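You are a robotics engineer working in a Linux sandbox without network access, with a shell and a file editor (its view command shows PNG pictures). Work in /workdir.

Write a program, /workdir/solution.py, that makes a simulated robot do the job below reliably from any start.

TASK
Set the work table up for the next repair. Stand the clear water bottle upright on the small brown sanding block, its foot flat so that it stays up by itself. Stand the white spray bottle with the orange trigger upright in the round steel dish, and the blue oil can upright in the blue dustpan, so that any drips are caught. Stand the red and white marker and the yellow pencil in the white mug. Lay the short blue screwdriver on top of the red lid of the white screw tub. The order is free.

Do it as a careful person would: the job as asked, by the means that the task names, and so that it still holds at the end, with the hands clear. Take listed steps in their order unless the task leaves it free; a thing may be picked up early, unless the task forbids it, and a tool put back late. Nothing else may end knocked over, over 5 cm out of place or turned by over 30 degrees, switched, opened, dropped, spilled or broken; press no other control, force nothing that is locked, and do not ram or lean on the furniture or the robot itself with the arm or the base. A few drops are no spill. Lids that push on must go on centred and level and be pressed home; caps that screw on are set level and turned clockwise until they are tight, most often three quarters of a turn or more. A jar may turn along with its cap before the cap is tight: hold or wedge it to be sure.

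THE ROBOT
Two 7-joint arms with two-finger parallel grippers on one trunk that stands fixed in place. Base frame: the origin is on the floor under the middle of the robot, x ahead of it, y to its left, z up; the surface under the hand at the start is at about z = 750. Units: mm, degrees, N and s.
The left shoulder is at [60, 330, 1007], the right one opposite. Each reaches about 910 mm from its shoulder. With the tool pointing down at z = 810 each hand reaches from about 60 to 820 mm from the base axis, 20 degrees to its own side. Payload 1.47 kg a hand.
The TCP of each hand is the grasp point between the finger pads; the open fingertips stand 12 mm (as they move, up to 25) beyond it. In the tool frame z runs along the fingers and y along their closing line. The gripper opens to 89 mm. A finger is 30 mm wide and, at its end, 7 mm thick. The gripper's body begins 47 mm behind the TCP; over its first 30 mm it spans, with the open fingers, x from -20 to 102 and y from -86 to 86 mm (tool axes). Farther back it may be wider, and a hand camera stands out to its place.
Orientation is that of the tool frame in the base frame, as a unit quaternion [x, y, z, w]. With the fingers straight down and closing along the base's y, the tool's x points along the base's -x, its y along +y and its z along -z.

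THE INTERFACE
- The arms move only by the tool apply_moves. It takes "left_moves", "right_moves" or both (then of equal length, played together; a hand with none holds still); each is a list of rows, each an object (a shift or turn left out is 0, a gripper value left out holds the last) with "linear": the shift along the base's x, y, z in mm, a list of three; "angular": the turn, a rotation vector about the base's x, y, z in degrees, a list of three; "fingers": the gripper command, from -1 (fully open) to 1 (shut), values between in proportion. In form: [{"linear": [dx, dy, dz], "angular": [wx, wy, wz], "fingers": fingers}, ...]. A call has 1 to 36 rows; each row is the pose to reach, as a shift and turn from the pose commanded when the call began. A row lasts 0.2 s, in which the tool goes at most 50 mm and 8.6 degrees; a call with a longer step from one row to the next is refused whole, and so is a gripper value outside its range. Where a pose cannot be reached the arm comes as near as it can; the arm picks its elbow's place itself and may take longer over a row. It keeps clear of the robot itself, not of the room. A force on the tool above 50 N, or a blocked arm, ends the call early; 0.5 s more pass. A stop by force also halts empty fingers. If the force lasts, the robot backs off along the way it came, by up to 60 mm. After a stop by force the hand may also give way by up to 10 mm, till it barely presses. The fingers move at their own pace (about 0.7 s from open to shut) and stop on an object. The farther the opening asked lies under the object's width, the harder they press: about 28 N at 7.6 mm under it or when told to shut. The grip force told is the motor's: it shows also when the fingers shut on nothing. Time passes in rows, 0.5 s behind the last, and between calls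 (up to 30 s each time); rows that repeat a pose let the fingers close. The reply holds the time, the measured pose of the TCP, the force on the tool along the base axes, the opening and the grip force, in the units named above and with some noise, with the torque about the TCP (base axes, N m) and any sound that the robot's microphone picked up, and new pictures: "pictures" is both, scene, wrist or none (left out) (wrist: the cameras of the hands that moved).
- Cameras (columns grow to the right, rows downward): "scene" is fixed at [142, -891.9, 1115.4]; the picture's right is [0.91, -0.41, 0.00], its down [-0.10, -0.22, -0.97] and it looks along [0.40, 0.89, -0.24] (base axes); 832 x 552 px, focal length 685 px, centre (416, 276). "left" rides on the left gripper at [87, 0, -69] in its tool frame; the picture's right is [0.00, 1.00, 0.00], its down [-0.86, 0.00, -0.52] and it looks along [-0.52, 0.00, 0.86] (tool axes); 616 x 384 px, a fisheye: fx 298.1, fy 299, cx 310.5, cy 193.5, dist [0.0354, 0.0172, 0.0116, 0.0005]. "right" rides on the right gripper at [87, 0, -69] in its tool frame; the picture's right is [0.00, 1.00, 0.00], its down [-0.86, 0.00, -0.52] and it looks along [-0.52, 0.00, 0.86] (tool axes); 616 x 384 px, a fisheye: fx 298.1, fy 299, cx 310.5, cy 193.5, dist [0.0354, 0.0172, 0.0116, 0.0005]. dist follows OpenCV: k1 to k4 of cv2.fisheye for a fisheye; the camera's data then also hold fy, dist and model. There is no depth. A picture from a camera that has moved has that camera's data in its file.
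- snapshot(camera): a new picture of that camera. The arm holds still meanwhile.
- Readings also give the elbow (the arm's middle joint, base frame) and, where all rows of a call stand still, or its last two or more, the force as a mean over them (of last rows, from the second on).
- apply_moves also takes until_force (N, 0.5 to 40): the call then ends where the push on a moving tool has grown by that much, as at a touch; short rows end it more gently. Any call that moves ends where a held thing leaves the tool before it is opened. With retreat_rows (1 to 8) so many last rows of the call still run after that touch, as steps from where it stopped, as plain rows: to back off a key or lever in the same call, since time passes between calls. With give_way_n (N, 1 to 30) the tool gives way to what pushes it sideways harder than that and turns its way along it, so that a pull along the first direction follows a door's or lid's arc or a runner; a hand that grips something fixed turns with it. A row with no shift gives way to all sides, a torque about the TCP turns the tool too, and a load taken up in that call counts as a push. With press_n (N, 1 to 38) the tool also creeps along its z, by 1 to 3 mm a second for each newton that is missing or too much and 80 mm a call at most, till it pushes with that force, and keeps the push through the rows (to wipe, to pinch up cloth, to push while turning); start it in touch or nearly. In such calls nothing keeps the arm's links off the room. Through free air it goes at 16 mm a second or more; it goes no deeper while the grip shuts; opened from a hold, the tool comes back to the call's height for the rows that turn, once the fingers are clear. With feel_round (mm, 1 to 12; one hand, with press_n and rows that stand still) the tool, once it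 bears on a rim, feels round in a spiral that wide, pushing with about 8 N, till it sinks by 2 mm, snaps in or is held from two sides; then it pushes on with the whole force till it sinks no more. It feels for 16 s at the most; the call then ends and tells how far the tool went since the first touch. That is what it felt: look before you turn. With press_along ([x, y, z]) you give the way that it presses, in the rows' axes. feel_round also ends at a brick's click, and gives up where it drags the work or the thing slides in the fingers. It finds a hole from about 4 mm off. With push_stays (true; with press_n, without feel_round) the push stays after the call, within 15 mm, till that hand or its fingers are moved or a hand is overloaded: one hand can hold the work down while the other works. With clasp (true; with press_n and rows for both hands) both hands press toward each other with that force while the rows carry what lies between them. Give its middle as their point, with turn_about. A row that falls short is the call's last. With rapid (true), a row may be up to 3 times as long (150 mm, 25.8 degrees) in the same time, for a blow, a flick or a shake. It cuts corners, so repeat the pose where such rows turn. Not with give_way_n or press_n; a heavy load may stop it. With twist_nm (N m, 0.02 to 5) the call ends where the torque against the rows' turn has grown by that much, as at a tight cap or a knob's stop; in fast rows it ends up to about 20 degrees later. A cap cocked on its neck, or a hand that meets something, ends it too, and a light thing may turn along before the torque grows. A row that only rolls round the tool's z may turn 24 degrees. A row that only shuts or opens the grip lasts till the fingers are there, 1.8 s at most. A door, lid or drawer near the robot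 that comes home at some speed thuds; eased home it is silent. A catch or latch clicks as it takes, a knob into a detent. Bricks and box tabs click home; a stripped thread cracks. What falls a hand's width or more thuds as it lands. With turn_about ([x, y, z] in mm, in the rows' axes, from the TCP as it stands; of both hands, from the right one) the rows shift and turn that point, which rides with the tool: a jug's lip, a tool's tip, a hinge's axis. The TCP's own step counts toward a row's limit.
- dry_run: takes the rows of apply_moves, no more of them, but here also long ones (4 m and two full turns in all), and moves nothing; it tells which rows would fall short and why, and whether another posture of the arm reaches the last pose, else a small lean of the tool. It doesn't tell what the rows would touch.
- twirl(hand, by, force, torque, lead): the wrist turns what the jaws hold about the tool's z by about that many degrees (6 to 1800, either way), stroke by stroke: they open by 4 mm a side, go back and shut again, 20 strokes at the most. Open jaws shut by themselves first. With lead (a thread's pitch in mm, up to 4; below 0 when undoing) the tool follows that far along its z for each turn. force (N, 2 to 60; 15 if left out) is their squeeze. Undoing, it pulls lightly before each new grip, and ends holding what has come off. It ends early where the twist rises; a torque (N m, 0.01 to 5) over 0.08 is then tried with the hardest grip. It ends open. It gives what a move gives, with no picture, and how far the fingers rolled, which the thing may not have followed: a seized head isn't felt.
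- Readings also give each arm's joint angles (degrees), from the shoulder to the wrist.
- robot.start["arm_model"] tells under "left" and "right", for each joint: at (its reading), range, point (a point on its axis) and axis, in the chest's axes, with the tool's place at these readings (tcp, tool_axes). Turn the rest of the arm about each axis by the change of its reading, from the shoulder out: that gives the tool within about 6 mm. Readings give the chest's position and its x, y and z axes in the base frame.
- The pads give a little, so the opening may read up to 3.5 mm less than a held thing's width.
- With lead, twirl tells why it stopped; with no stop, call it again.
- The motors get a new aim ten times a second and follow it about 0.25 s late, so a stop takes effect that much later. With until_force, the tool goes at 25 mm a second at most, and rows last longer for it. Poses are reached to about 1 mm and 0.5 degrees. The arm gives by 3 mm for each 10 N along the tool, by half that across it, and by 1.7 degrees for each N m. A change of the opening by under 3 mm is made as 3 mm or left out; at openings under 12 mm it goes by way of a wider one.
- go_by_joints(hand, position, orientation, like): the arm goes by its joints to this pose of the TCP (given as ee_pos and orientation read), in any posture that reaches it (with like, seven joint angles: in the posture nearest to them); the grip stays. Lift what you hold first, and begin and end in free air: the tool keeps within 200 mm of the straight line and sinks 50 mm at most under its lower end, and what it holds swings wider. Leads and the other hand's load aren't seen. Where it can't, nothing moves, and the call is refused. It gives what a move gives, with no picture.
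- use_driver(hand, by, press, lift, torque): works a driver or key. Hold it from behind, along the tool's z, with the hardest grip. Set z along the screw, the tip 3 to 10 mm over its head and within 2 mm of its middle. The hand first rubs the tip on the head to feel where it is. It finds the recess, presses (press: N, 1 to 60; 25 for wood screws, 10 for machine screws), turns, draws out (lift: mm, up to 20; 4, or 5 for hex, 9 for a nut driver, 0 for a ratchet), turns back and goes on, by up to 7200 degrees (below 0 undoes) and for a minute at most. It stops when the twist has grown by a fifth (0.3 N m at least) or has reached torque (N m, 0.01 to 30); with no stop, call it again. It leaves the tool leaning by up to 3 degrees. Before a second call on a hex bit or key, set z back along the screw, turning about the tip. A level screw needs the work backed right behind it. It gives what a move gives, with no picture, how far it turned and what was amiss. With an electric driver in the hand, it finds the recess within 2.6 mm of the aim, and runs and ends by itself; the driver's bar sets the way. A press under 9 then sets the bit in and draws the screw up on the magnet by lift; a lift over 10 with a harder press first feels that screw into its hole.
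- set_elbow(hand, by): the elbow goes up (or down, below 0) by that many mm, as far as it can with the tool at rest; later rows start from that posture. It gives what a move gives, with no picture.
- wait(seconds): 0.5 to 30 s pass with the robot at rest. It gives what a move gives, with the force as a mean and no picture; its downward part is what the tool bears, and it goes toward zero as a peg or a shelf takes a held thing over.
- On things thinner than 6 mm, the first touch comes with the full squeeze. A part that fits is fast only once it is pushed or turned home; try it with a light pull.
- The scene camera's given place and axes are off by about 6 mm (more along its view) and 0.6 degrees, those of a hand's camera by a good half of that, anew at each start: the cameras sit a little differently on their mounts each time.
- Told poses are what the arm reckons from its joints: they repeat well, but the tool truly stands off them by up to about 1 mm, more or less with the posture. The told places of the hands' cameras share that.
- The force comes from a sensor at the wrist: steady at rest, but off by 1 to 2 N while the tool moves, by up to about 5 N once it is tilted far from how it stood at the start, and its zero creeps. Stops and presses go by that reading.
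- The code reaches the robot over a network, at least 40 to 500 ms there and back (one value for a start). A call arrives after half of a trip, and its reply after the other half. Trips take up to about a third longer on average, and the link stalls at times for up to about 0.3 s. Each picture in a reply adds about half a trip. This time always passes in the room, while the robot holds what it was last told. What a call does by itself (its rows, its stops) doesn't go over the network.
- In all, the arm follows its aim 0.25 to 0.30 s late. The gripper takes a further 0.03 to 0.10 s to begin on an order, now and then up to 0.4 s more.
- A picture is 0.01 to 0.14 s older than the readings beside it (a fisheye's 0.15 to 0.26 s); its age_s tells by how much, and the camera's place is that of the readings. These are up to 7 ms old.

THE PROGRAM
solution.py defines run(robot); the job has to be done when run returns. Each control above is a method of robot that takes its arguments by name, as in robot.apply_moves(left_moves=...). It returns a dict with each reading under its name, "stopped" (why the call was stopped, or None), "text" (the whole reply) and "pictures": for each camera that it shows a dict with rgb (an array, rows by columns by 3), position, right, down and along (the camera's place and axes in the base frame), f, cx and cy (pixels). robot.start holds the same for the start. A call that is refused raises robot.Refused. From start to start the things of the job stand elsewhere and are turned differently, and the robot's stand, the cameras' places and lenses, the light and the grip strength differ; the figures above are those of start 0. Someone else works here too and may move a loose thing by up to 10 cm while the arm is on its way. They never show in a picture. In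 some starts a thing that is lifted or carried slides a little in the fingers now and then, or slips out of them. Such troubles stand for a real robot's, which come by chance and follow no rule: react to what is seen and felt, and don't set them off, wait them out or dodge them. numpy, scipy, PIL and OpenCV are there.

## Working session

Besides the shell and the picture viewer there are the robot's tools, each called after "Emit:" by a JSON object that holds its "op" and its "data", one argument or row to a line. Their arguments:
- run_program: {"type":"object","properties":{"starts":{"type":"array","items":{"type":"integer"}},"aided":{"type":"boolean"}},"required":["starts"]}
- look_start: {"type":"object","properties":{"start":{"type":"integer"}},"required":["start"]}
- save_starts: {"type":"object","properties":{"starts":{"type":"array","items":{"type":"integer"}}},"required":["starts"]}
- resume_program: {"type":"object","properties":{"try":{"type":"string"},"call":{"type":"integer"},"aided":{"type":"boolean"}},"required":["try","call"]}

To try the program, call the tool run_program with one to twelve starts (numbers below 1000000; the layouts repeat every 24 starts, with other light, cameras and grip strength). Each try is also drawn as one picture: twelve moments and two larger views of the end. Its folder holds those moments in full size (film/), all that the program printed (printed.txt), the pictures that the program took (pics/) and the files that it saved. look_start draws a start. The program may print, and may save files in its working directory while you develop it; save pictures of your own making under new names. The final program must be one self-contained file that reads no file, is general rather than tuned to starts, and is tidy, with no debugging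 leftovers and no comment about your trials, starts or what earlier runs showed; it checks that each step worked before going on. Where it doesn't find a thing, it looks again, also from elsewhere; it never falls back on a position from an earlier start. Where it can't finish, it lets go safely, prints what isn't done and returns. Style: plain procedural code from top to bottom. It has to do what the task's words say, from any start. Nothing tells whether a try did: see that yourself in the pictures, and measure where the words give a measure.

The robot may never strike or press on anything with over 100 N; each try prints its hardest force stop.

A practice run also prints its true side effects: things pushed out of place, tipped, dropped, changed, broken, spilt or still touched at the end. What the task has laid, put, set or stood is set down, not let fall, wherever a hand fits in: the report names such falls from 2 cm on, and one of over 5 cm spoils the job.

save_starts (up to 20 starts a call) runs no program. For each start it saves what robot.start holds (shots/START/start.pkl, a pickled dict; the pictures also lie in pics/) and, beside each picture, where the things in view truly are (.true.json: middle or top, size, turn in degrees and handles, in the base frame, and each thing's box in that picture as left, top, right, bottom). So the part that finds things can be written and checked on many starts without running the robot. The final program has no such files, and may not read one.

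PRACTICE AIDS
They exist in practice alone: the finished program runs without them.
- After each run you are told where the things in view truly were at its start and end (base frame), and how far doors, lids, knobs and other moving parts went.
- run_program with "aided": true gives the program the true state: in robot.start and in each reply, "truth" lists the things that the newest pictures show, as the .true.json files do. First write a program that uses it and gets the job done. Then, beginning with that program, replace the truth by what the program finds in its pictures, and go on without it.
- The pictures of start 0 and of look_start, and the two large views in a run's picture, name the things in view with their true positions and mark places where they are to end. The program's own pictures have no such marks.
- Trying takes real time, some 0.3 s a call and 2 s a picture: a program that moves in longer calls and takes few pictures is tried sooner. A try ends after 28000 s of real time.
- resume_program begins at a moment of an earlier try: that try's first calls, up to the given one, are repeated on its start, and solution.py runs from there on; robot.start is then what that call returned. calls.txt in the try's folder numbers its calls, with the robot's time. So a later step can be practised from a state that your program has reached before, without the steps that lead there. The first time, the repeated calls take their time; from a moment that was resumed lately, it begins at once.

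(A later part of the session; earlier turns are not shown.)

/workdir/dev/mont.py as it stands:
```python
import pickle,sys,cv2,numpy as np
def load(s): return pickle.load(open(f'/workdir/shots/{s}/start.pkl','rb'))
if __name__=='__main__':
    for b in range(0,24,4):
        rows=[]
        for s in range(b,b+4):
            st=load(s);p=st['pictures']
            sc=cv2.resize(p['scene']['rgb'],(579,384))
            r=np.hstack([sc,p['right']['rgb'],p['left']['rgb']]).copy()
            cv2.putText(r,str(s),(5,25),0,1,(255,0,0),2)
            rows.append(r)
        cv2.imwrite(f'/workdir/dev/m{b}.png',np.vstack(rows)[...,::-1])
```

View /workdir/dev/m0.png

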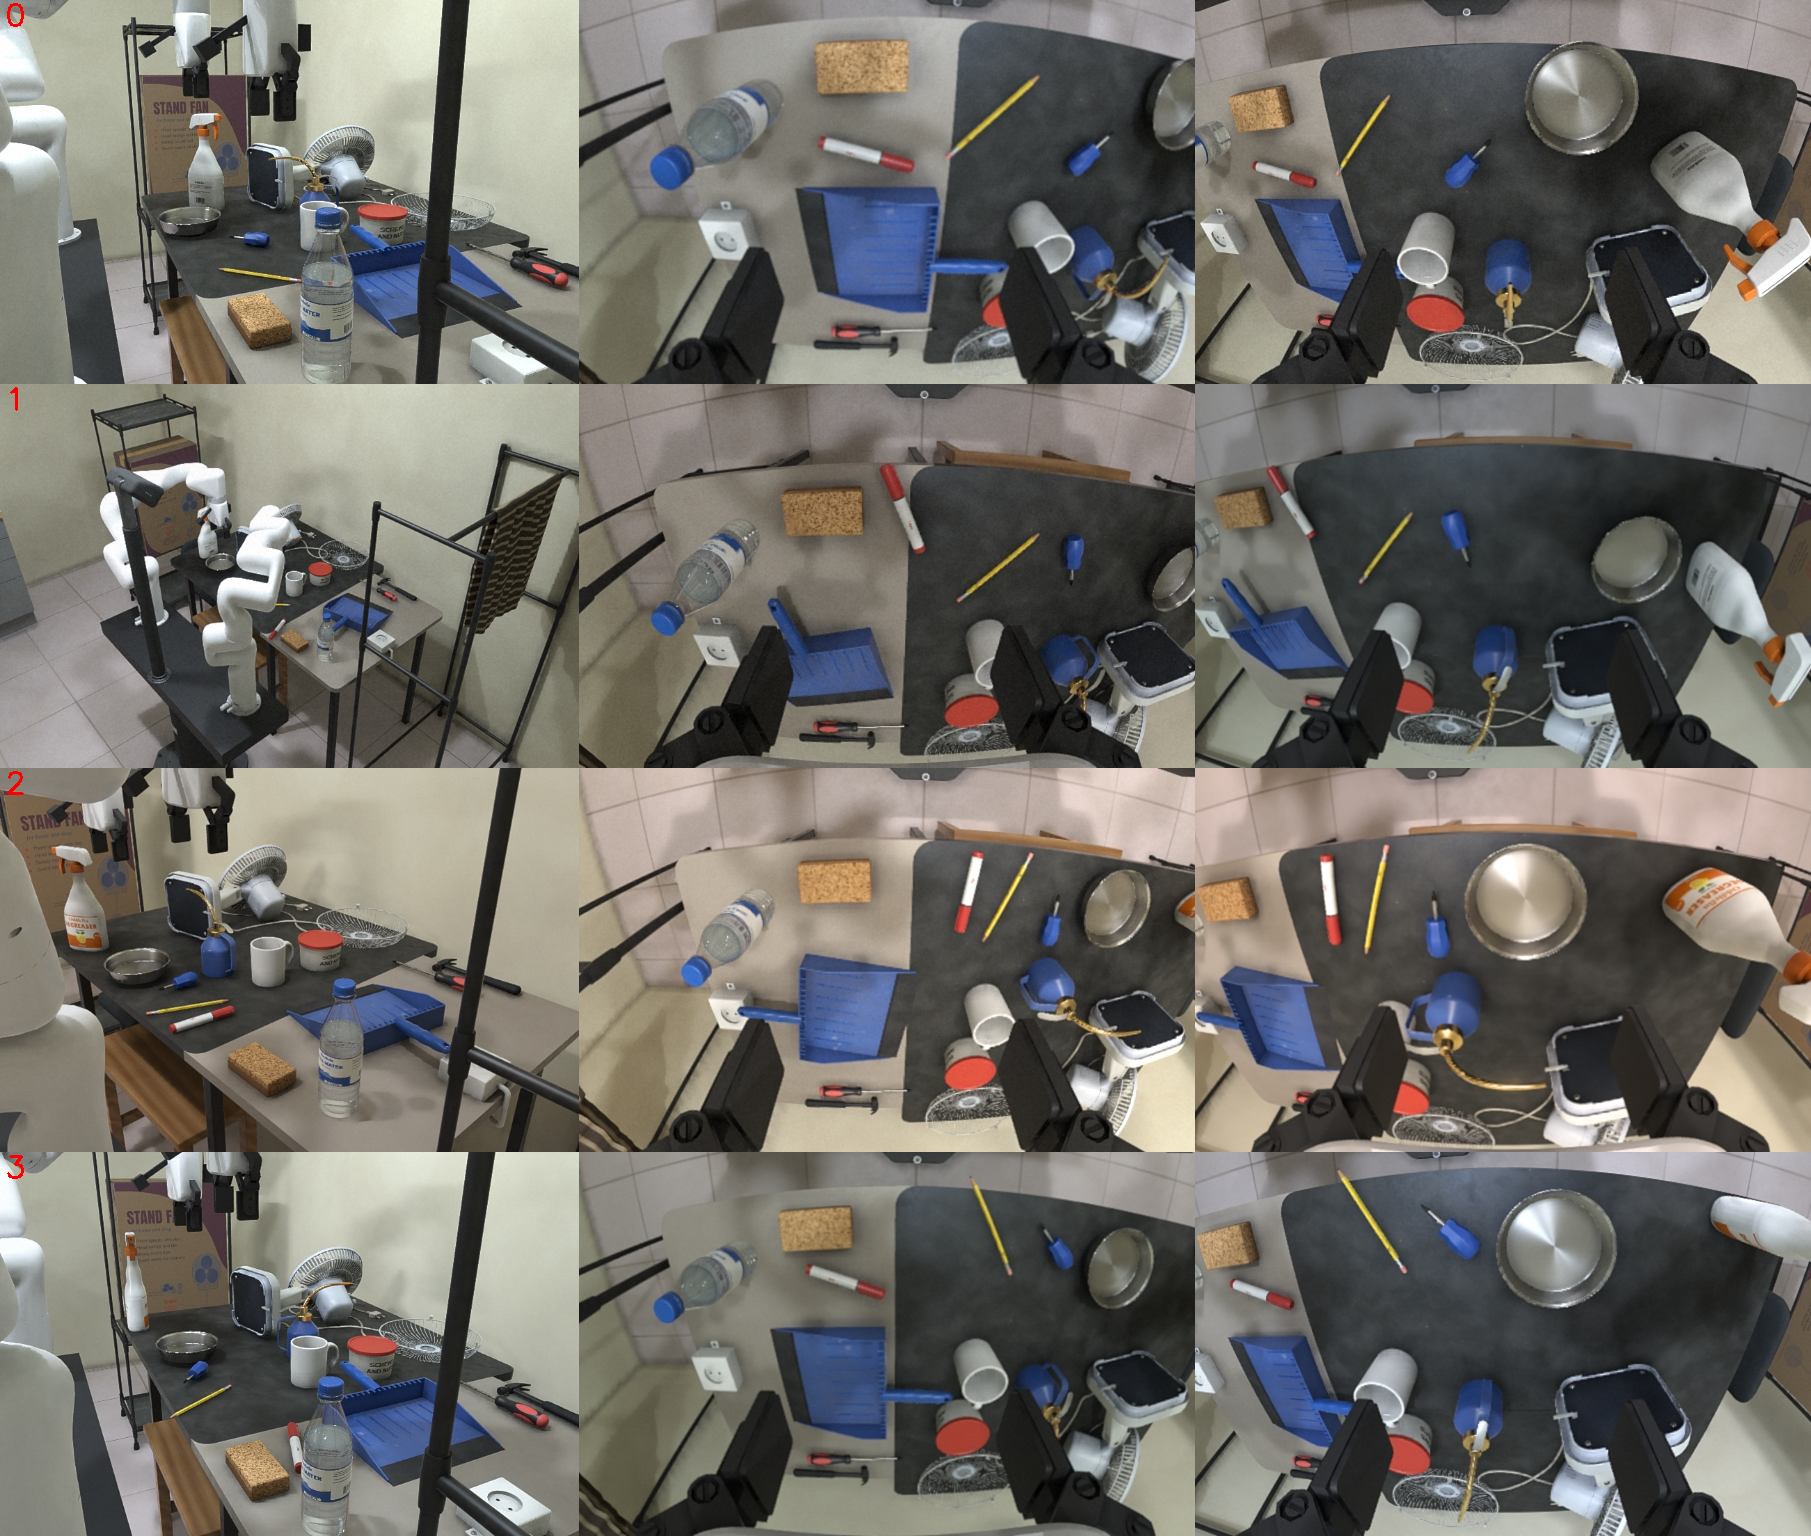

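View /workdir/dev/m4.png

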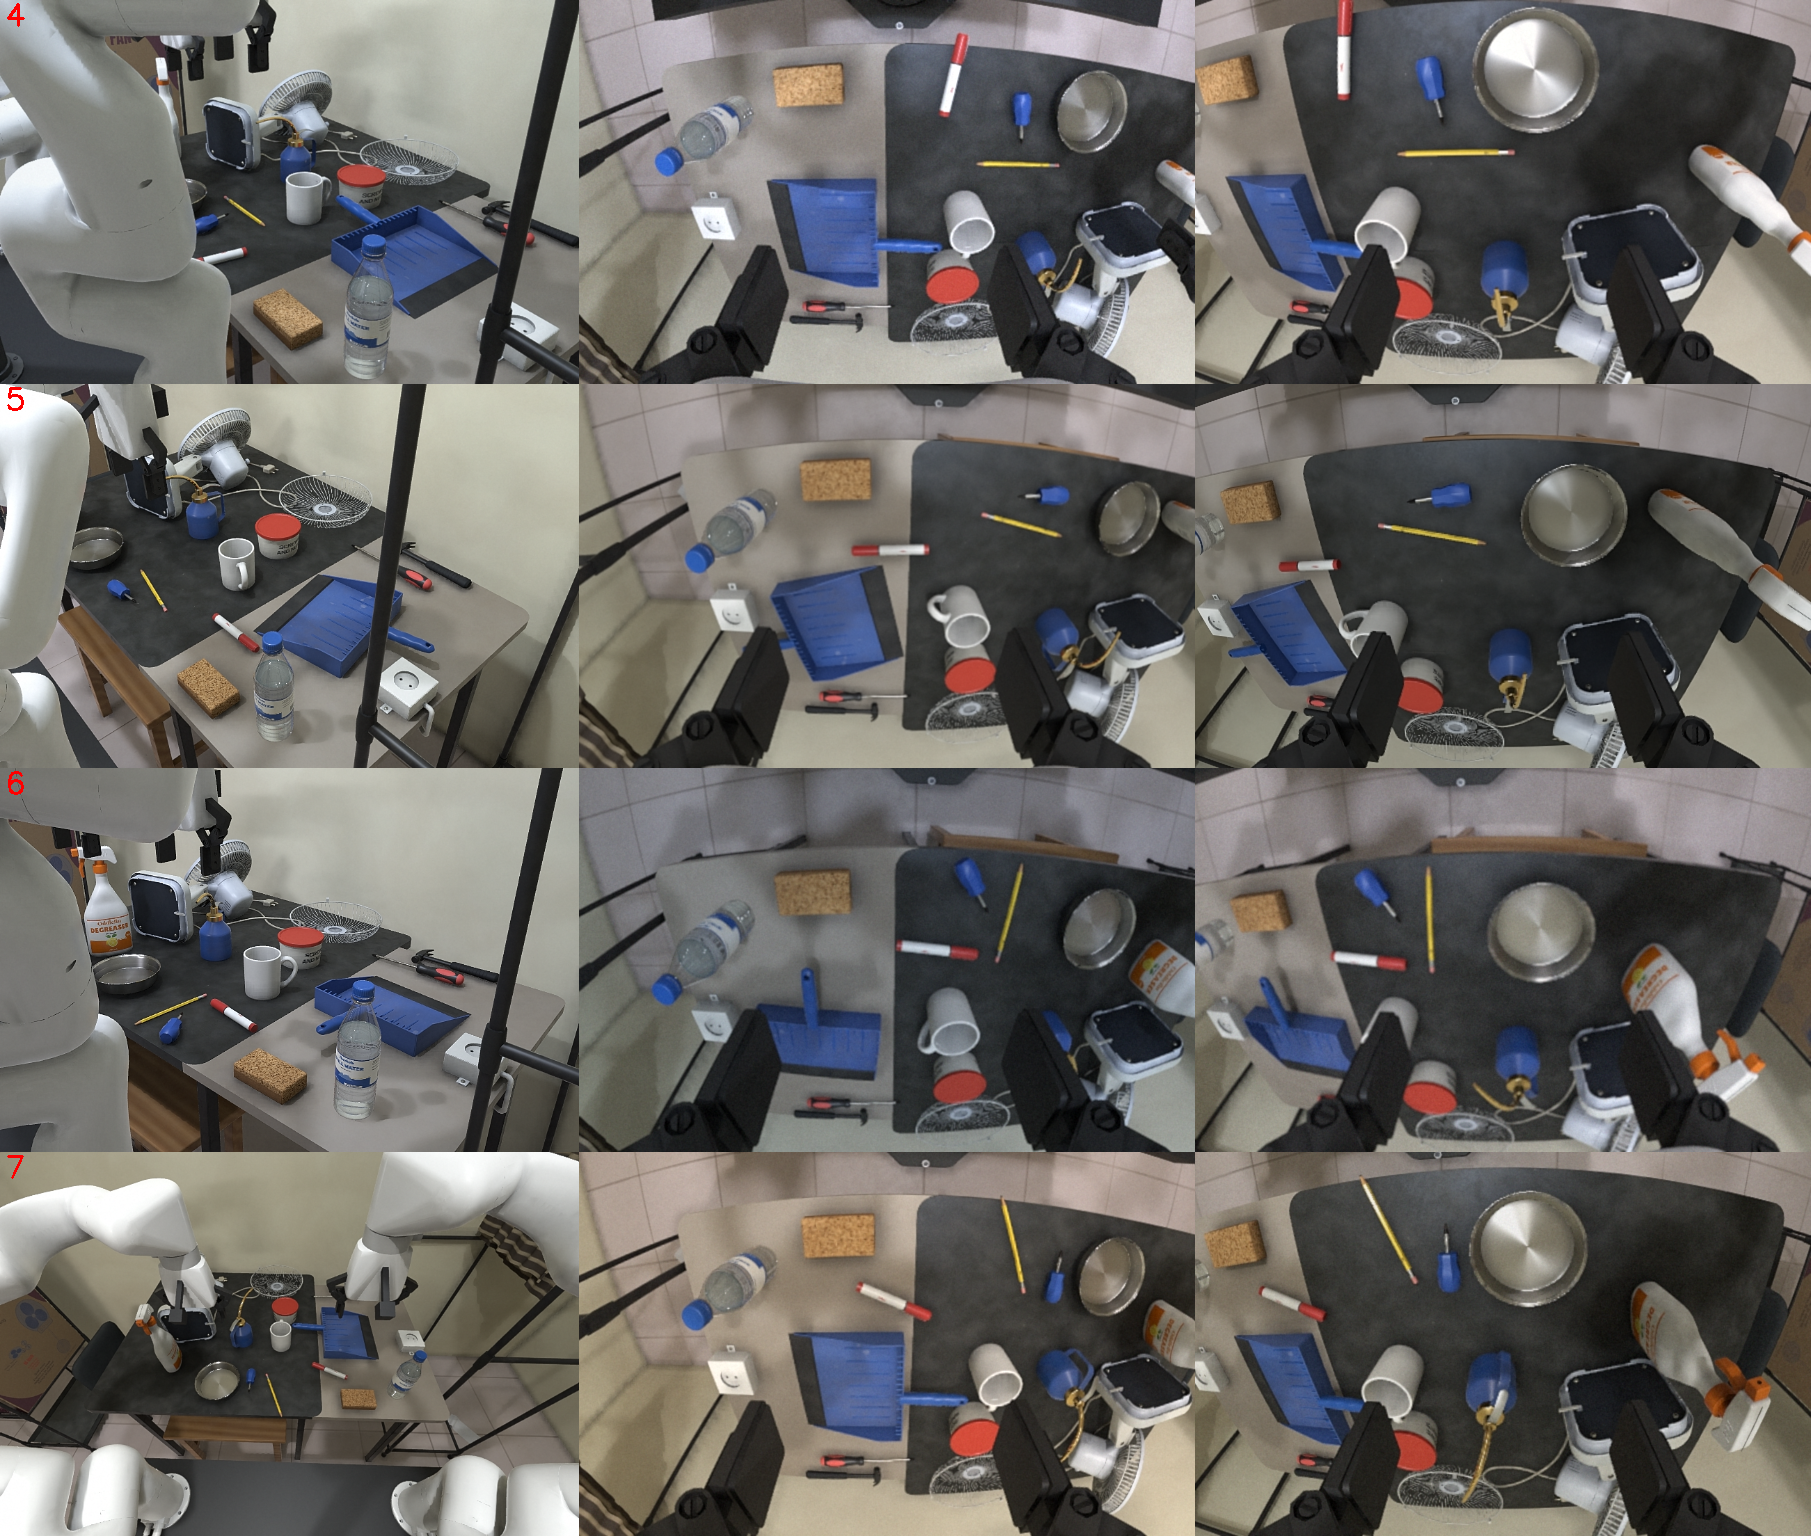

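View /workdir/dev/m12.png

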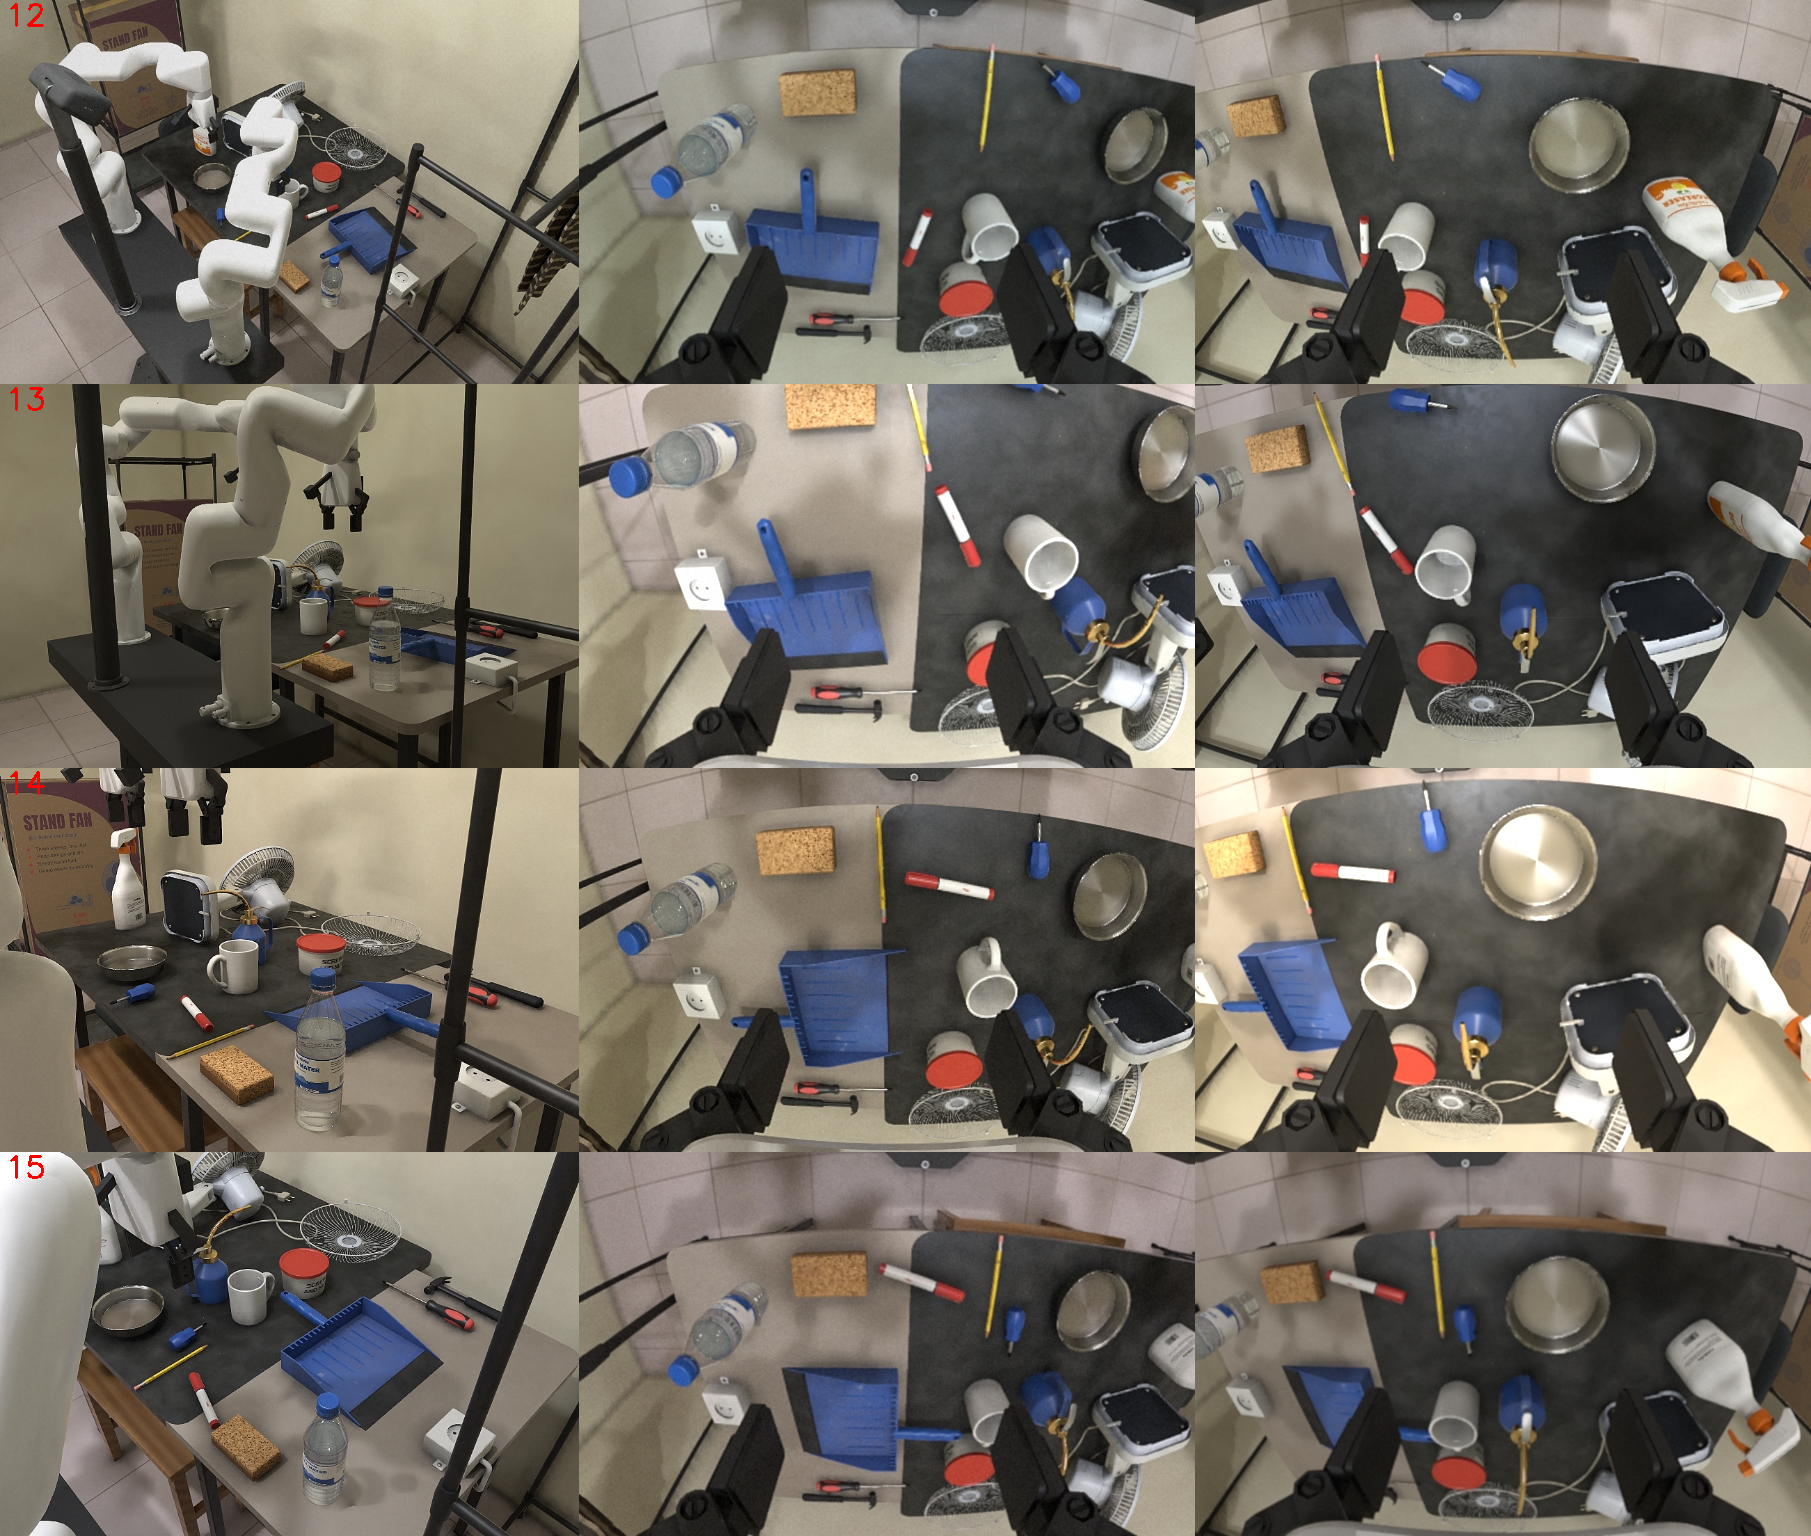

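```bash
cd /workdir; python3 - <<'E'
import sys;sys.path.insert(0,'dev')
from mont import *
np.set_printoptions(precision=1,suppress=True,linewidth=200)
for s in list(range(0,40,1)):
    st=load(s);p=st['pictures']
    print(s,p['scene']['position'],p['scene']['f'],p['scene']['rgb'].shape[:2],st['left_ee_pos'],st['right_ee_pos'],st['chest position'][2],p['left']['f'],p['left']['rgb'].shape[:2],np.array(p['left']['position'])-st['left_ee_pos'],np.round(p['left']['along'][0],2))
E
```

```text
0 [ 142.  -891.9 1115.4] 685.0 (552, 832) [371.6, 123.3, 1087.2] [398.3, -236.8, 1071.5] 1007.2 298.1 (384, 616) [-86.7  -0.5  68.9] 0.52
1 [ -699.3 -1455.2  2240.4] 758.3 (552, 832) [392.7, 245.0, 1097.2] [369.5, -128.9, 1079.4] 1007.0 298.1 (384, 616) [-86.2  -0.6  68.6] 0.52
2 [ -39.5 -779.5 1290.8] 736.8 (552, 832) [392.8, 244.5, 1059.0] [367.2, -136.2, 1142.8] 1006.9 298.1 (384, 616) [-86.8  -0.6  68.7] 0.52
3 [ 105.3 -823.  1223.8] 717.3 (552, 832) [399.2, 235.1, 1083.6] [376.7, -107.7, 1147.3] 1006.9 298.1 (384, 616) [-85.8   0.2  68.4] 0.52
4 [ -74.1 -712.8 1316.2] 758.3 (552, 832) [372.9, 274.0, 1075.5] [317.7, -43.3, 1160.4] 1006.8 298.1 (384, 616) [-85.5   0.1  68.7] 0.52
5 [  36.1 -845.1 1518.8] 758.3 (552, 832) [352.3, 171.1, 1100.2] [346.3, -182.6, 1161.8] 1007.0 298.1 (384, 616) [-87.4  -0.8  68.7] 0.52
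6 [-125.8 -748.7 1302.2] 758.3 (552, 832) [361.4, 151.4, 1086.6] [357.9, -159.4, 1116.9] 1006.9 298.1 (384, 616) [-87.5  -0.3  68.9] 0.52
7 [ -22.1    2.5 1496.4] 347.1 (552, 832) [403.6, 227.0, 1093.8] [364.0, -145.1, 1157.2] 1006.9 298.1 (384, 616) [-86.5   0.6  68.5] 0.52
8 [ -70.2 -723.1 1260.7] 758.3 (552, 832) [333.2, 204.9, 1123.0] [365.9, -139.0, 1140.5] 1007.1 298.1 (384, 616) [-86.7  -1.2  68.4] 0.52
9 [ -514.1 -1441.9  2284.3] 758.3 (552, 832) [423.8, 186.0, 1084.1] [370.1, -130.3, 1082.2] 1007.0 298.1 (384, 616) [-87.2   0.5  67.6] 0.52
10 [ -89.7 -820.1 1888.3] 758.3 (552, 832) [356.0, 161.8, 1104.1] [361.4, -152.0, 1114.6] 1007.0 298.1 (384, 616) [-87.3   1.2  68.7] 0.52
11 [-1305.1  1530.7  1422.2] 758.3 (552, 832) [389.9, 250.5, 1091.9] [371.6, -123.2, 1088.9] 1006.9 298.1 (384, 616) [-86.6  -1.   68.6] 0.52
12 [ -342.  -1045.7  2201.5] 758.3 (552, 832) [352.3, 170.6, 1110.9] [354.7, -166.0, 1126.4] 1007.0 298.1 (384, 616) [-87.3   0.7  68.6] 0.52
13 [ -431.6 -1145.1  1172.5] 758.3 (552, 832) [379.5, 98.2, 1119.5] [417.2, -200.8, 1077.9] 1007.1 298.1 (384, 616) [-86.8  -0.8  68.6] 0.52
14 [  -7.9 -797.1 1212.6] 758.3 (552, 832) [404.9, 224.2, 1093.3] [381.7, -88.3, 1103.5] 1007.1 298.1 (384, 616) [-87.6   0.3  68.9] 0.52
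15 [  94.1 -655.1 1497.2] 758.3 (552, 832) [367.8, 134.0, 1101.7] [368.4, -133.1, 1115.6] 1006.8 298.1 (384, 616) [-87.   -0.8  68.8] 0.52
16 [  30.1 -789.8 1327.1] 758.3 (552, 832) [353.1, 170.2, 1124.7] [346.9, -180.7, 1119.2] 1007.0 298.1 (384, 616) [-87.3   0.3  68.8] 0.52
17 [ -24.8    5.9 1493.2] 400.7 (552, 832) [366.5, 140.3, 1110.9] [342.0, -192.0, 1139.7] 1007.1 298.1 (384, 616) [-85.9   0.3  68.4] 0.52
18 [ -47.3 -752.  1217. ] 758.3 (552, 832) [367.2, 136.1, 1166.1] [347.2, -182.0, 1126.4] 1007.0 298.1 (384, 616) [-85.7   0.1  68.7] 0.52
19 [-136.7 -885.  1246.9] 758.3 (552, 832) [369.5, 130.7, 1139.5] [343.2, -188.7, 1114.5] 1007.2 298.1 (384, 616) [-86.5   0.6  68.8] 0.52
20 [  21.9 -852.  1292.5] 758.3 (552, 832) [350.3, 173.5, 1145.7] [383.6, -78.6, 1105.8] 1007.1 298.1 (384, 616) [-86.    0.5  69. ] 0.52
21 [-109.8 -829.7 1310.8] 758.3 (552, 832) [347.3, 181.0, 1145.8] [368.2, -132.0, 1166.2] 1007.0 298.1 (384, 616) [-85.7  -0.2  68.5] 0.52
22 [  51.6 -713.2 1484.2] 758.3 (552, 832) [402.4, 228.2, 1088.6] [386.6, -61.0, 1070.0] 1006.8 298.1 (384, 616) [-87.4   0.   68.7] 0.52
23 [ -28.6 -510.5 1653.8] 654.6 (552, 832) [377.7, 103.5, 1080.5] [443.7, -233.0, 1112.5] 1007.0 298.1 (384, 616) [-86.2   0.8  68.8] 0.52
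24 [ -18.9    1.7 1501. ] 376.9 (552, 832) [366.9, 136.4, 1151.1] [330.2, -210.6, 1139.7] 1007.0 298.1 (384, 616) [-86.3   1.3  68.1] 0.52
25 [  -17.5 -1214.5  1268.5] 758.3 (552, 832) [343.0, 189.3, 1120.2] [375.9, -109.6, 1155.6] 1006.9 298.1 (384, 616) [-87.1  -0.7  69. ] 0.52
26 [   6.1 -832.7 1215.6] 651.0 (552, 832) [354.3, 167.0, 1120.5] [367.0, -136.7, 1125.4] 1006.8 298.1 (384, 616) [-86.1   1.2  68.6] 0.52
27 [  75.  -794.3 1277.7] 713.7 (552, 832) [333.1, 204.4, 1151.2] [364.5, -143.6, 1166.6] 1006.9 298.1 (384, 616) [-85.8  -0.1  68.2] 0.52
28 [-953.1 1213.8 1501.1] 758.3 (552, 832) [418.4, 332.4, 1062.7] [378.9, -98.3, 1065.4] 1007.0 298.1 (384, 616) [-87.3   0.6  68.5] 0.52
29 [-145.9 -876.7 1208. ] 641.1 (552, 832) [351.2, 173.2, 1135.0] [400.8, -231.0, 1103.5] 1007.1 298.1 (384, 616) [-87.1   1.1  68.8] 0.52
30 [ -93.9 -817.6 1177.6] 758.3 (552, 832) [377.2, 105.2, 1114.1] [415.5, -203.0, 1087.7] 1007.0 298.1 (384, 616) [-87.3  -1.   69. ] 0.52
31 [ 125.6 -854.1 1143.5] 727.6 (552, 832) [353.5, 170.0, 1160.5] [377.8, -102.1, 1164.3] 1006.9 298.1 (384, 616) [-87.    1.   68.5] 0.52
32 [ -100.2 -1107.5  1288.4] 758.3 (552, 832) [354.1, 166.8, 1096.8] [363.7, -145.0, 1144.0] 1006.8 298.1 (384, 616) [-85.8   0.4  68.7] 0.52
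33 [ 152.1 -833.3 1185.2] 692.8 (552, 832) [346.5, 182.9, 1118.2] [367.9, -133.8, 1088.2] 1007.0 298.1 (384, 616) [-86.1   0.2  69. ] 0.52
34 [  46.4 -853.2 1265.4] 758.3 (552, 832) [354.9, 164.8, 1093.6] [413.4, -207.6, 1084.6] 1007.0 298.1 (384, 616) [-86.4  -0.5  68.8] 0.52
35 [-103.3 -706.9 1286.7] 758.3 (552, 832) [396.2, 238.8, 1104.2] [385.1, -73.3, 1130.5] 1007.2 298.1 (384, 616) [-86.   -0.7  68.8] 0.52
36 [ -93.1 -842.3 1258.7] 758.3 (552, 832) [417.8, 198.9, 1077.9] [416.2, -202.2, 1071.8] 1007.0 298.1 (384, 616) [-86.9   1.1  68.8] 0.52
37 [ -577.9 -1397.   1635.3] 758.3 (552, 832) [365.5, 141.2, 1113.0] [341.4, -191.7, 1150.4] 1007.1 298.1 (384, 616) [-85.8  -0.9  68.6] 0.52
38 [  14.4 -811.  1201. ] 758.3 (552, 832) [390.8, 248.9, 1112.7] [373.7, -117.3, 1104.6] 1007.1 298.1 (384, 616) [-86.1   0.4  68.4] 0.52
39 [ 110.5 -801.2 1216.1] 719.0 (552, 832) [413.1, 209.5, 1064.8] [361.7, -150.5, 1142.7] 1007.0 298.1 (384, 616) [-87.5   0.7  68.7] 0.52
```

```bash
cd /workdir; cat > dev/kin.py <<'E'
import numpy as np
from scipy.spatial.transform import Rotation as Rot
def unit(v):
    v=np.asarray(v,float);return v/np.linalg.norm(v)
def rot(axis,deg):
    return Rot.from_rotvec(unit(axis)*np.radians(deg)).as_matrix()
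def pose(r,h):
    return np.array(r[h+'_ee_pos'],float),Rot.from_quat(r[h+'_orientation']).as_matrix()
def fk(m,q):
    R=np.eye(3);t=np.zeros(3);P=[];A=[]
    for i in range(7):
        p=R@np.array(m['point'][i])+t;a=R@unit(m['axis'][i])
        P.append(p);A.append(a)
        Ri=rot(a,q[i]-m['at'][i]);R=Ri@R;t=Ri@(t-p)+p
    return R@np.array(m['tcp'])+t,R@np.array(m['tool_axes']).T,np.array(P),np.array(A)
def campose(cam,look,up=(0,0,1)):
    "tool pose that has the camera at cam looking at look, picture-up = up"
    al=unit(np.array(look,float)-cam);rt=unit(np.cross(al,up));dn=np.cross(al,rt)
    Ct=np.array([[0,1,0],[-0.8563,0,-0.5164],[-0.5164,0,0.8563]]).T
    R=np.array([rt,dn,al]).T@Ct.T
    return np.array(cam,float)-R@np.array([87,0,-69.]),R
def rows_to(p0,R0,p1,R1,fingers=None,step=45,turn=8):
    rv=np.degrees(Rot.from_matrix(R1@R0.T).as_rotvec());d=p1-p0
    n=int(max(1,np.ceil(np.linalg.norm(d)/step),np.ceil(np.linalg.norm(rv)/turn)))
    out=[]
    for i in range(1,n+1):
        r={'linear':(d*i/n).tolist(),'angular':(rv*i/n).tolist()}
        if fingers is not None:r['fingers']=fingers
        out.append(r)
    return out
E
python3 - <<'E'
import sys;sys.path.insert(0,'/workdir/dev')
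from mont import *;from kin import *
np.set_printoptions(precision=2,suppress=True,linewidth=200)
st=load(0)
for h in('left','right'):
    m=st['arm_model'][h]
    p,R,P,A=fk(m,np.zeros(7));print(h,p,R,P,A,sep='\n')
st1=load(5)
p,R,P,A=fk(st['arm_model']['left'],st1['left_joint angles']);print(p+st1['chest position'],st1['left_ee_pos'],P[3]+st1['chest position'],st1['left_elbow'])
for s in range(8):print(load(s)['left_joint angles'],load(s)['right_joint angles'])
E
```

```text
left
[-40.8  329.88 882.34]
[[-1. -0.  0.]
 [ 0. -1. -0.]
 [ 0. -0.  1.]]
[[ 60.   330.     0.  ]
 [ 60.   330.     0.  ]
 [ 60.   329.97 292.97]
 [112.55 330.04 293.01]
 [ 35.09 329.93 635.49]
 [ 35.09 329.93 635.49]
 [-40.9  329.93 732.54]]
[[ 0.  0. -1.]
 [ 0.  1.  0.]
 [-0. -0. -1.]
 [ 0.  1.  0.]
 [-0.  0. -1.]
 [ 0.  1.  0.]
 [-0.  0. -1.]]
right
[ -41.18 -329.99  882.25]
[[-1. -0. -0.]
 [ 0. -1. -0.]
 [-0. -0.  1.]]
[[  60.   -330.      0.  ]
 [  60.   -330.      0.  ]
 [  60.   -330.04  293.04]
 [ 112.45 -329.99  293.01]
 [  34.95 -330.04  635.47]
 [  34.95 -330.04  635.47]
 [ -41.14 -330.02  732.45]]
[[ 0.  0.  1.]
 [ 0.  1.  0.]
 [-0.  0.  1.]
 [-0.  1.  0.]
 [-0.  0.  1.]
 [-0.  1.  0.]
 [-0. -0.  1.]]
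[ 352.68  171.62 1100.3 ] [352.3, 171.1, 1100.2] [  25.46  436.7  1282.77] [25.1, 436.8, 1283.1]
[53.1, -21.1, -15.8, 117.2, -5.7, 83.2, -141.0] [76.5, -38.8, -43.3, 122.3, -25.5, 88.2, -138.8]
[83.7, -44.1, -44.5, 118.3, -29.4, 95.6, -134.6] [57.1, -22.7, -19.3, 119.4, -7.4, 82.2, -139.8]
[81.6, -45.2, -46.0, 125.0, -30.7, 89.9, -134.4] [58.0, -21.9, -19.4, 108.2, -7.1, 92.5, -140.4]
[83.5, -42.2, -45.7, 119.7, -28.8, 92.1, -135.1] [47.6, -15.9, -10.0, 103.4, -2.8, 92.3, -142.2]
[62.4, -41.7, -35.3, 126.6, -22.6, 89.4, -145.2] [39.6, -15.3, 6.8, 100.7, 1.8, 94.5, -133.6]
[61.2, -31.1, -23.5, 120.9, -11.9, 88.1, -138.7] [65.3, -31.0, -24.8, 109.8, -12.6, 98.5, -138.2]
[63.2, -27.9, -24.6, 121.0, -11.3, 84.9, -137.9] [56.6, -27.2, -19.6, 116.4, -8.8, 89.5, -140.8]
[70.5, -32.3, -39.1, 117.7, -19.7, 88.6, -143.4] [61.1, -23.0, -21.8, 106.1, -8.4, 95.4, -139.8]
```

```bash
cd /workdir; cat dev/kin.py > solution.py; cat >> solution.py <<'E'
import pickle,time,os
def run(robot):
    np.set_printoptions(precision=1,suppress=True,linewidth=200)
    S={'r':robot.start};log=[]
    print(os.getcwd())
    def go(h,p,R,pics='wrist',fingers=None):
        p0,R0=pose(S['r'],h)
        rows=rows_to(p0,R0,np.array(p,float),R,fingers)
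        t=time.time()
        r=robot.apply_moves(**{h+'_moves':rows+[rows[-1]]*2},pictures=pics);S['r']=r
        p1,R1=pose(r,h)
        print(len(log),h,p,'err',p1-p,round(np.degrees(Rot.from_matrix(R1@R.T).magnitude()),1),r['stopped'],r[h+'_joint angles'],r['clock'],round(time.time()-t,1))
        log.append({k:v for k,v in r.items()})
        return r
    D=np.diag([-1.,1,-1])
    def T(yaw,tilt): return rot([0,0,1],yaw)@rot([0,1,0],-tilt)@D
    print(robot.dry_run(left_moves=[{'linear':[600,0,0]}]))
    go('left',[480,196,1000],T(0,30))
    go('left',[470,196,900],T(0,45))
    r=go('left',[500,196,870],T(0,45))
    print(r['text'])
    go('left',[500,196,1050],T(0,0))
    go('left',[620,196,1000],T(0,0))
    go('left',[660,196,1060],T(0,-10))
    go('left',[450,300,1100],T(0,0))
    go('left',[330,450,1080],T(50,10))
    go('left',[415,520,1100],T(35,0))
    go('left',[415,520,1060],T(35,0))
    go('left',[430,330,1120],T(35,0))
    go('left',[430,330,1000],T(70,35))
    go('left',[430,330,1100],T(0,0))
    go('left',[430,150,1000],T(0,0))
    go('left',[467,150,850],T(0,0))
    go('left',[430,30,860],T(0,0))
    go('left',[430,150,1000],T(0,0))
    go('right',[450,-360,1100],T(0,0))
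    go('right',[450,-360,1010],T(0,0))
    go('right',[450,-360,1100],T(0,0))
    go('right',[680,-230,1050],T(0,0))
    go('right',[560,-150,950],T(0,20))
    go('right',[450,-100,1000],T(90,45))
    go('right',[450,-100,1000],T(90,75))
    go('right',[450,-100,1000],T(90,75),fingers=1,pics='both')
    go('right',[450,-100,1000],T(90,75),fingers=0,pics='both')
    pickle.dump(log,open('log.pkl','wb'))
E
```

```text
(no output)
```

Emit:
{"op": "run_program", "data": {
  "starts": [2],
  "aided": true
}}

```text
start 2: the program ran to its end; ended at 54 s after 27 calls; force stops 0; side effects: none; picture: runs/003_start2/film.png
truly, at the start (base frame, mm): marker pen middle [430.0, -11.0, 759.0], turned -7.0 degrees; mug middle [668.0, 50.0, 797.0], turned 0.0 degrees; pencil middle [439.0, 59.0, 754.0], turned -21.0 degrees; oil can middle [591.0, 196.0, 843.0], turned -89.0 degrees; dustpan middle [674.0, -267.0, 782.0], turned 79.0 degrees; stubby screwdriver middle [467.0, 150.0, 765.0], turned 0.0 degrees; lid middle [810.0, 40.0, 816.0], turned -90.0 degrees; water bottle middle [450.0, -360.0, 856.0], turned -90.0 degrees; sanding block middle [410.0, -220.0, 765.0], turned -90.0 degrees; degreaser spray middle [415.0, 520.0, 885.0], turned -55.0 degrees; steel parts dish middle [433.0, 269.0, 771.0], turned -14.0 degrees; lid middle [450.0, -360.0, 960.0], turned -90.0 degrees; degreaser spray trigger middle [394.0, 550.0, 975.0], turned to -0.0 degrees (shut 0.0, open 20.0); base plate middle [656.0, 403.0, 839.0], turned 5.0 degrees; desk fan middle [747.0, 419.0, 841.0], turned 5.0 degrees
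truly, at the end (base frame, mm): marker pen middle [430.0, -11.0, 759.0], turned -7.0 degrees; mug middle [668.0, 50.0, 797.0], turned 0.0 degrees; pencil middle [439.0, 59.0, 754.0], turned -21.0 degrees; oil can middle [591.0, 196.0, 843.0], turned -89.0 degrees; dustpan middle [674.0, -267.0, 782.0], turned 79.0 degrees; stubby screwdriver middle [467.0, 150.0, 765.0], turned 0.0 degrees; lid middle [810.0, 40.0, 816.0], turned -90.0 degrees; water bottle middle [450.0, -360.0, 856.0], turned -90.0 degrees; sanding block middle [410.0, -220.0, 765.0], turned -90.0 degrees; degreaser spray middle [415.0, 520.0, 885.0], turned -55.0 degrees; steel parts dish middle [433.0, 269.0, 771.0], turned -14.0 degrees; base plate middle [656.0, 403.0, 839.0], turned 5.0 degrees; screw middle [643.0, 461.0, 900.0], turned 5.0 degrees; degreaser spray trigger middle [394.0, 550.0, 975.0], turned to -0.0 degrees (shut 0.0, open 20.0); desk fan middle [747.0, 419.0, 841.0], turned 5.0 degrees; screw tub middle [810.0, 40.0, 784.0], turned -90.0 degrees
truly, parts that move: degreaser spray trigger turns from 0 (shut) to 20 (open) degrees: -0 at the start, -0 to -0 on the way, -0 at the end
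, 196, 1000] err [1.  0.5 0.3] 0.4 None [146.6, -35.8, -113.9, 83.6, -32.8, 81.9, -146.4] 9.5 2.7
5 left [660, 196, 1060] err [-5.3  0.3 -7.6] 1.4 None [175.4, -52.4, -124.4, 33.5, -38.8, 113.0, -155.3] 11.1 2.1
6 left [450, 300, 1100] err [ 0.1  0.1 -0.8] 0.3 None [83.8, -39.0, -54.7, 110.0, -30.9, 94.6, -146.4] 13.6 2.8
7 left [330, 450, 1080] err [-0.6 -0.5  0. ] 0.4 None [45.8, -62.1, -34.3, 133.7, -40.3, 98.1, -110.4] 16.2 3.0
8 left [415, 520, 1100] err [0.6 0.8 0.5] 0.4 None [64.9, -48.9, -57.7, 106.3, -40.7, 102.1, -136.3] 18.0 3.5
9 left [415, 520, 1060] err [-0.3 -0.4  0.3] 0.3 None [62.8, -51.9, -59.3, 113.6, -42.9, 96.9, -134.9] 19.4 2.7
10 left [430, 330, 1120] err [-0.4 -0.4 -0.6] 0.2 None [73.5, -38.8, -48.4, 110.3, -28.4, 96.9, -116.3] 21.6 3.8
11 left [430, 330, 1000] err [-0.1  0.6 -0.1] 0.2 None [59.2, -28.2, -33.3, 138.0, -50.4, 79.7, -64.1] 24.2 3.1
12 left [430, 330, 1100] err [ 1.1 -0.3  0.6] 0.3 None [79.8, -44.6, -51.2, 112.7, -33.6, 97.7, -146.7] 27.4 4.7
13 left [430, 150, 1000] err [-0.6  0.  -0.7] 0.3 None [96.6, -28.3, -60.1, 123.4, -25.6, 73.5, -132.4] 29.6 2.7
14 left [467, 150, 850] err [-0.5 -0.4  0.6] 0.3 None [128.9, -21.5, -103.0, 130.6, -28.4, 48.0, -135.2] 31.6 3.2
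15 left [430, 30, 860] err [0.  0.8 0. ] 0.2 None [152.7, -25.1, -109.8, 123.1, -30.2, 51.8, -119.2] 33.4 3.0
16 left [430, 150, 1000] err [ 0.3 -0.2 -0.2] 0.4 None [98.1, -29.6, -60.9, 123.3, -27.1, 73.9, -131.1] 35.6 3.4
17 right [450, -360, 1100] err [-0.1 -0.4 -0.1] 0.0 None [48.9, -24.1, -41.8, 111.6, -15.8, 86.9, -169.5] 38.0 2.8
18 right [450, -360, 1010] err [0.  0.7 0.1] 0.0 None [49.2, -25.0, -45.7, 126.1, -18.5, 72.8, -168.1] 39.5 2.8
19 right [450, -360, 1100] err [ 0.5 -0.3  0. ] 0.1 None [49.7, -24.3, -42.4, 111.5, -16.2, 87.0, -169.2] 41.1 3.1
20 right [680, -230, 1050] err [-0.2  0.3  0. ] 0.2 None [162.4, -44.2, -124.4, 53.4, -35.3, 96.4, -155.9] 44.1 4.6
21 right [560, -150, 950] err [-0.2 -0.5 -0.1] 0.2 None [119.5, -14.6, -94.4, 123.3, -34.6, 41.6, -133.9] 46.1 3.1
22 right [450, -100, 1000] err [ 26.8 -11.1 -12.3] 22.8 None [123.9, -115.9, -57.5, 133.8, -87.2, 91.0, -175.6] 49.1 3.6
23 right [450, -100, 1000] err [ 25.  -10.2 -11. ] 40.7 None [123.7, -116.1, -57.5, 134.1, -87.2, 90.6, -175.4] 50.2 2.3
24 right [450, -100, 1000] err [ 23.7  -8.9 -10.1] 40.3 None [123.0, -115.7, -58.1, 134.5, -86.9, 89.4, -175.3] 51.8 3.5
25 right [450, -100, 1000] err [22.3 -7.7 -9.5] 39.7 None [122.7, -116.2, -58.2, 135.0, -87.0, 88.9, -175.2] 53.4 3.6
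```

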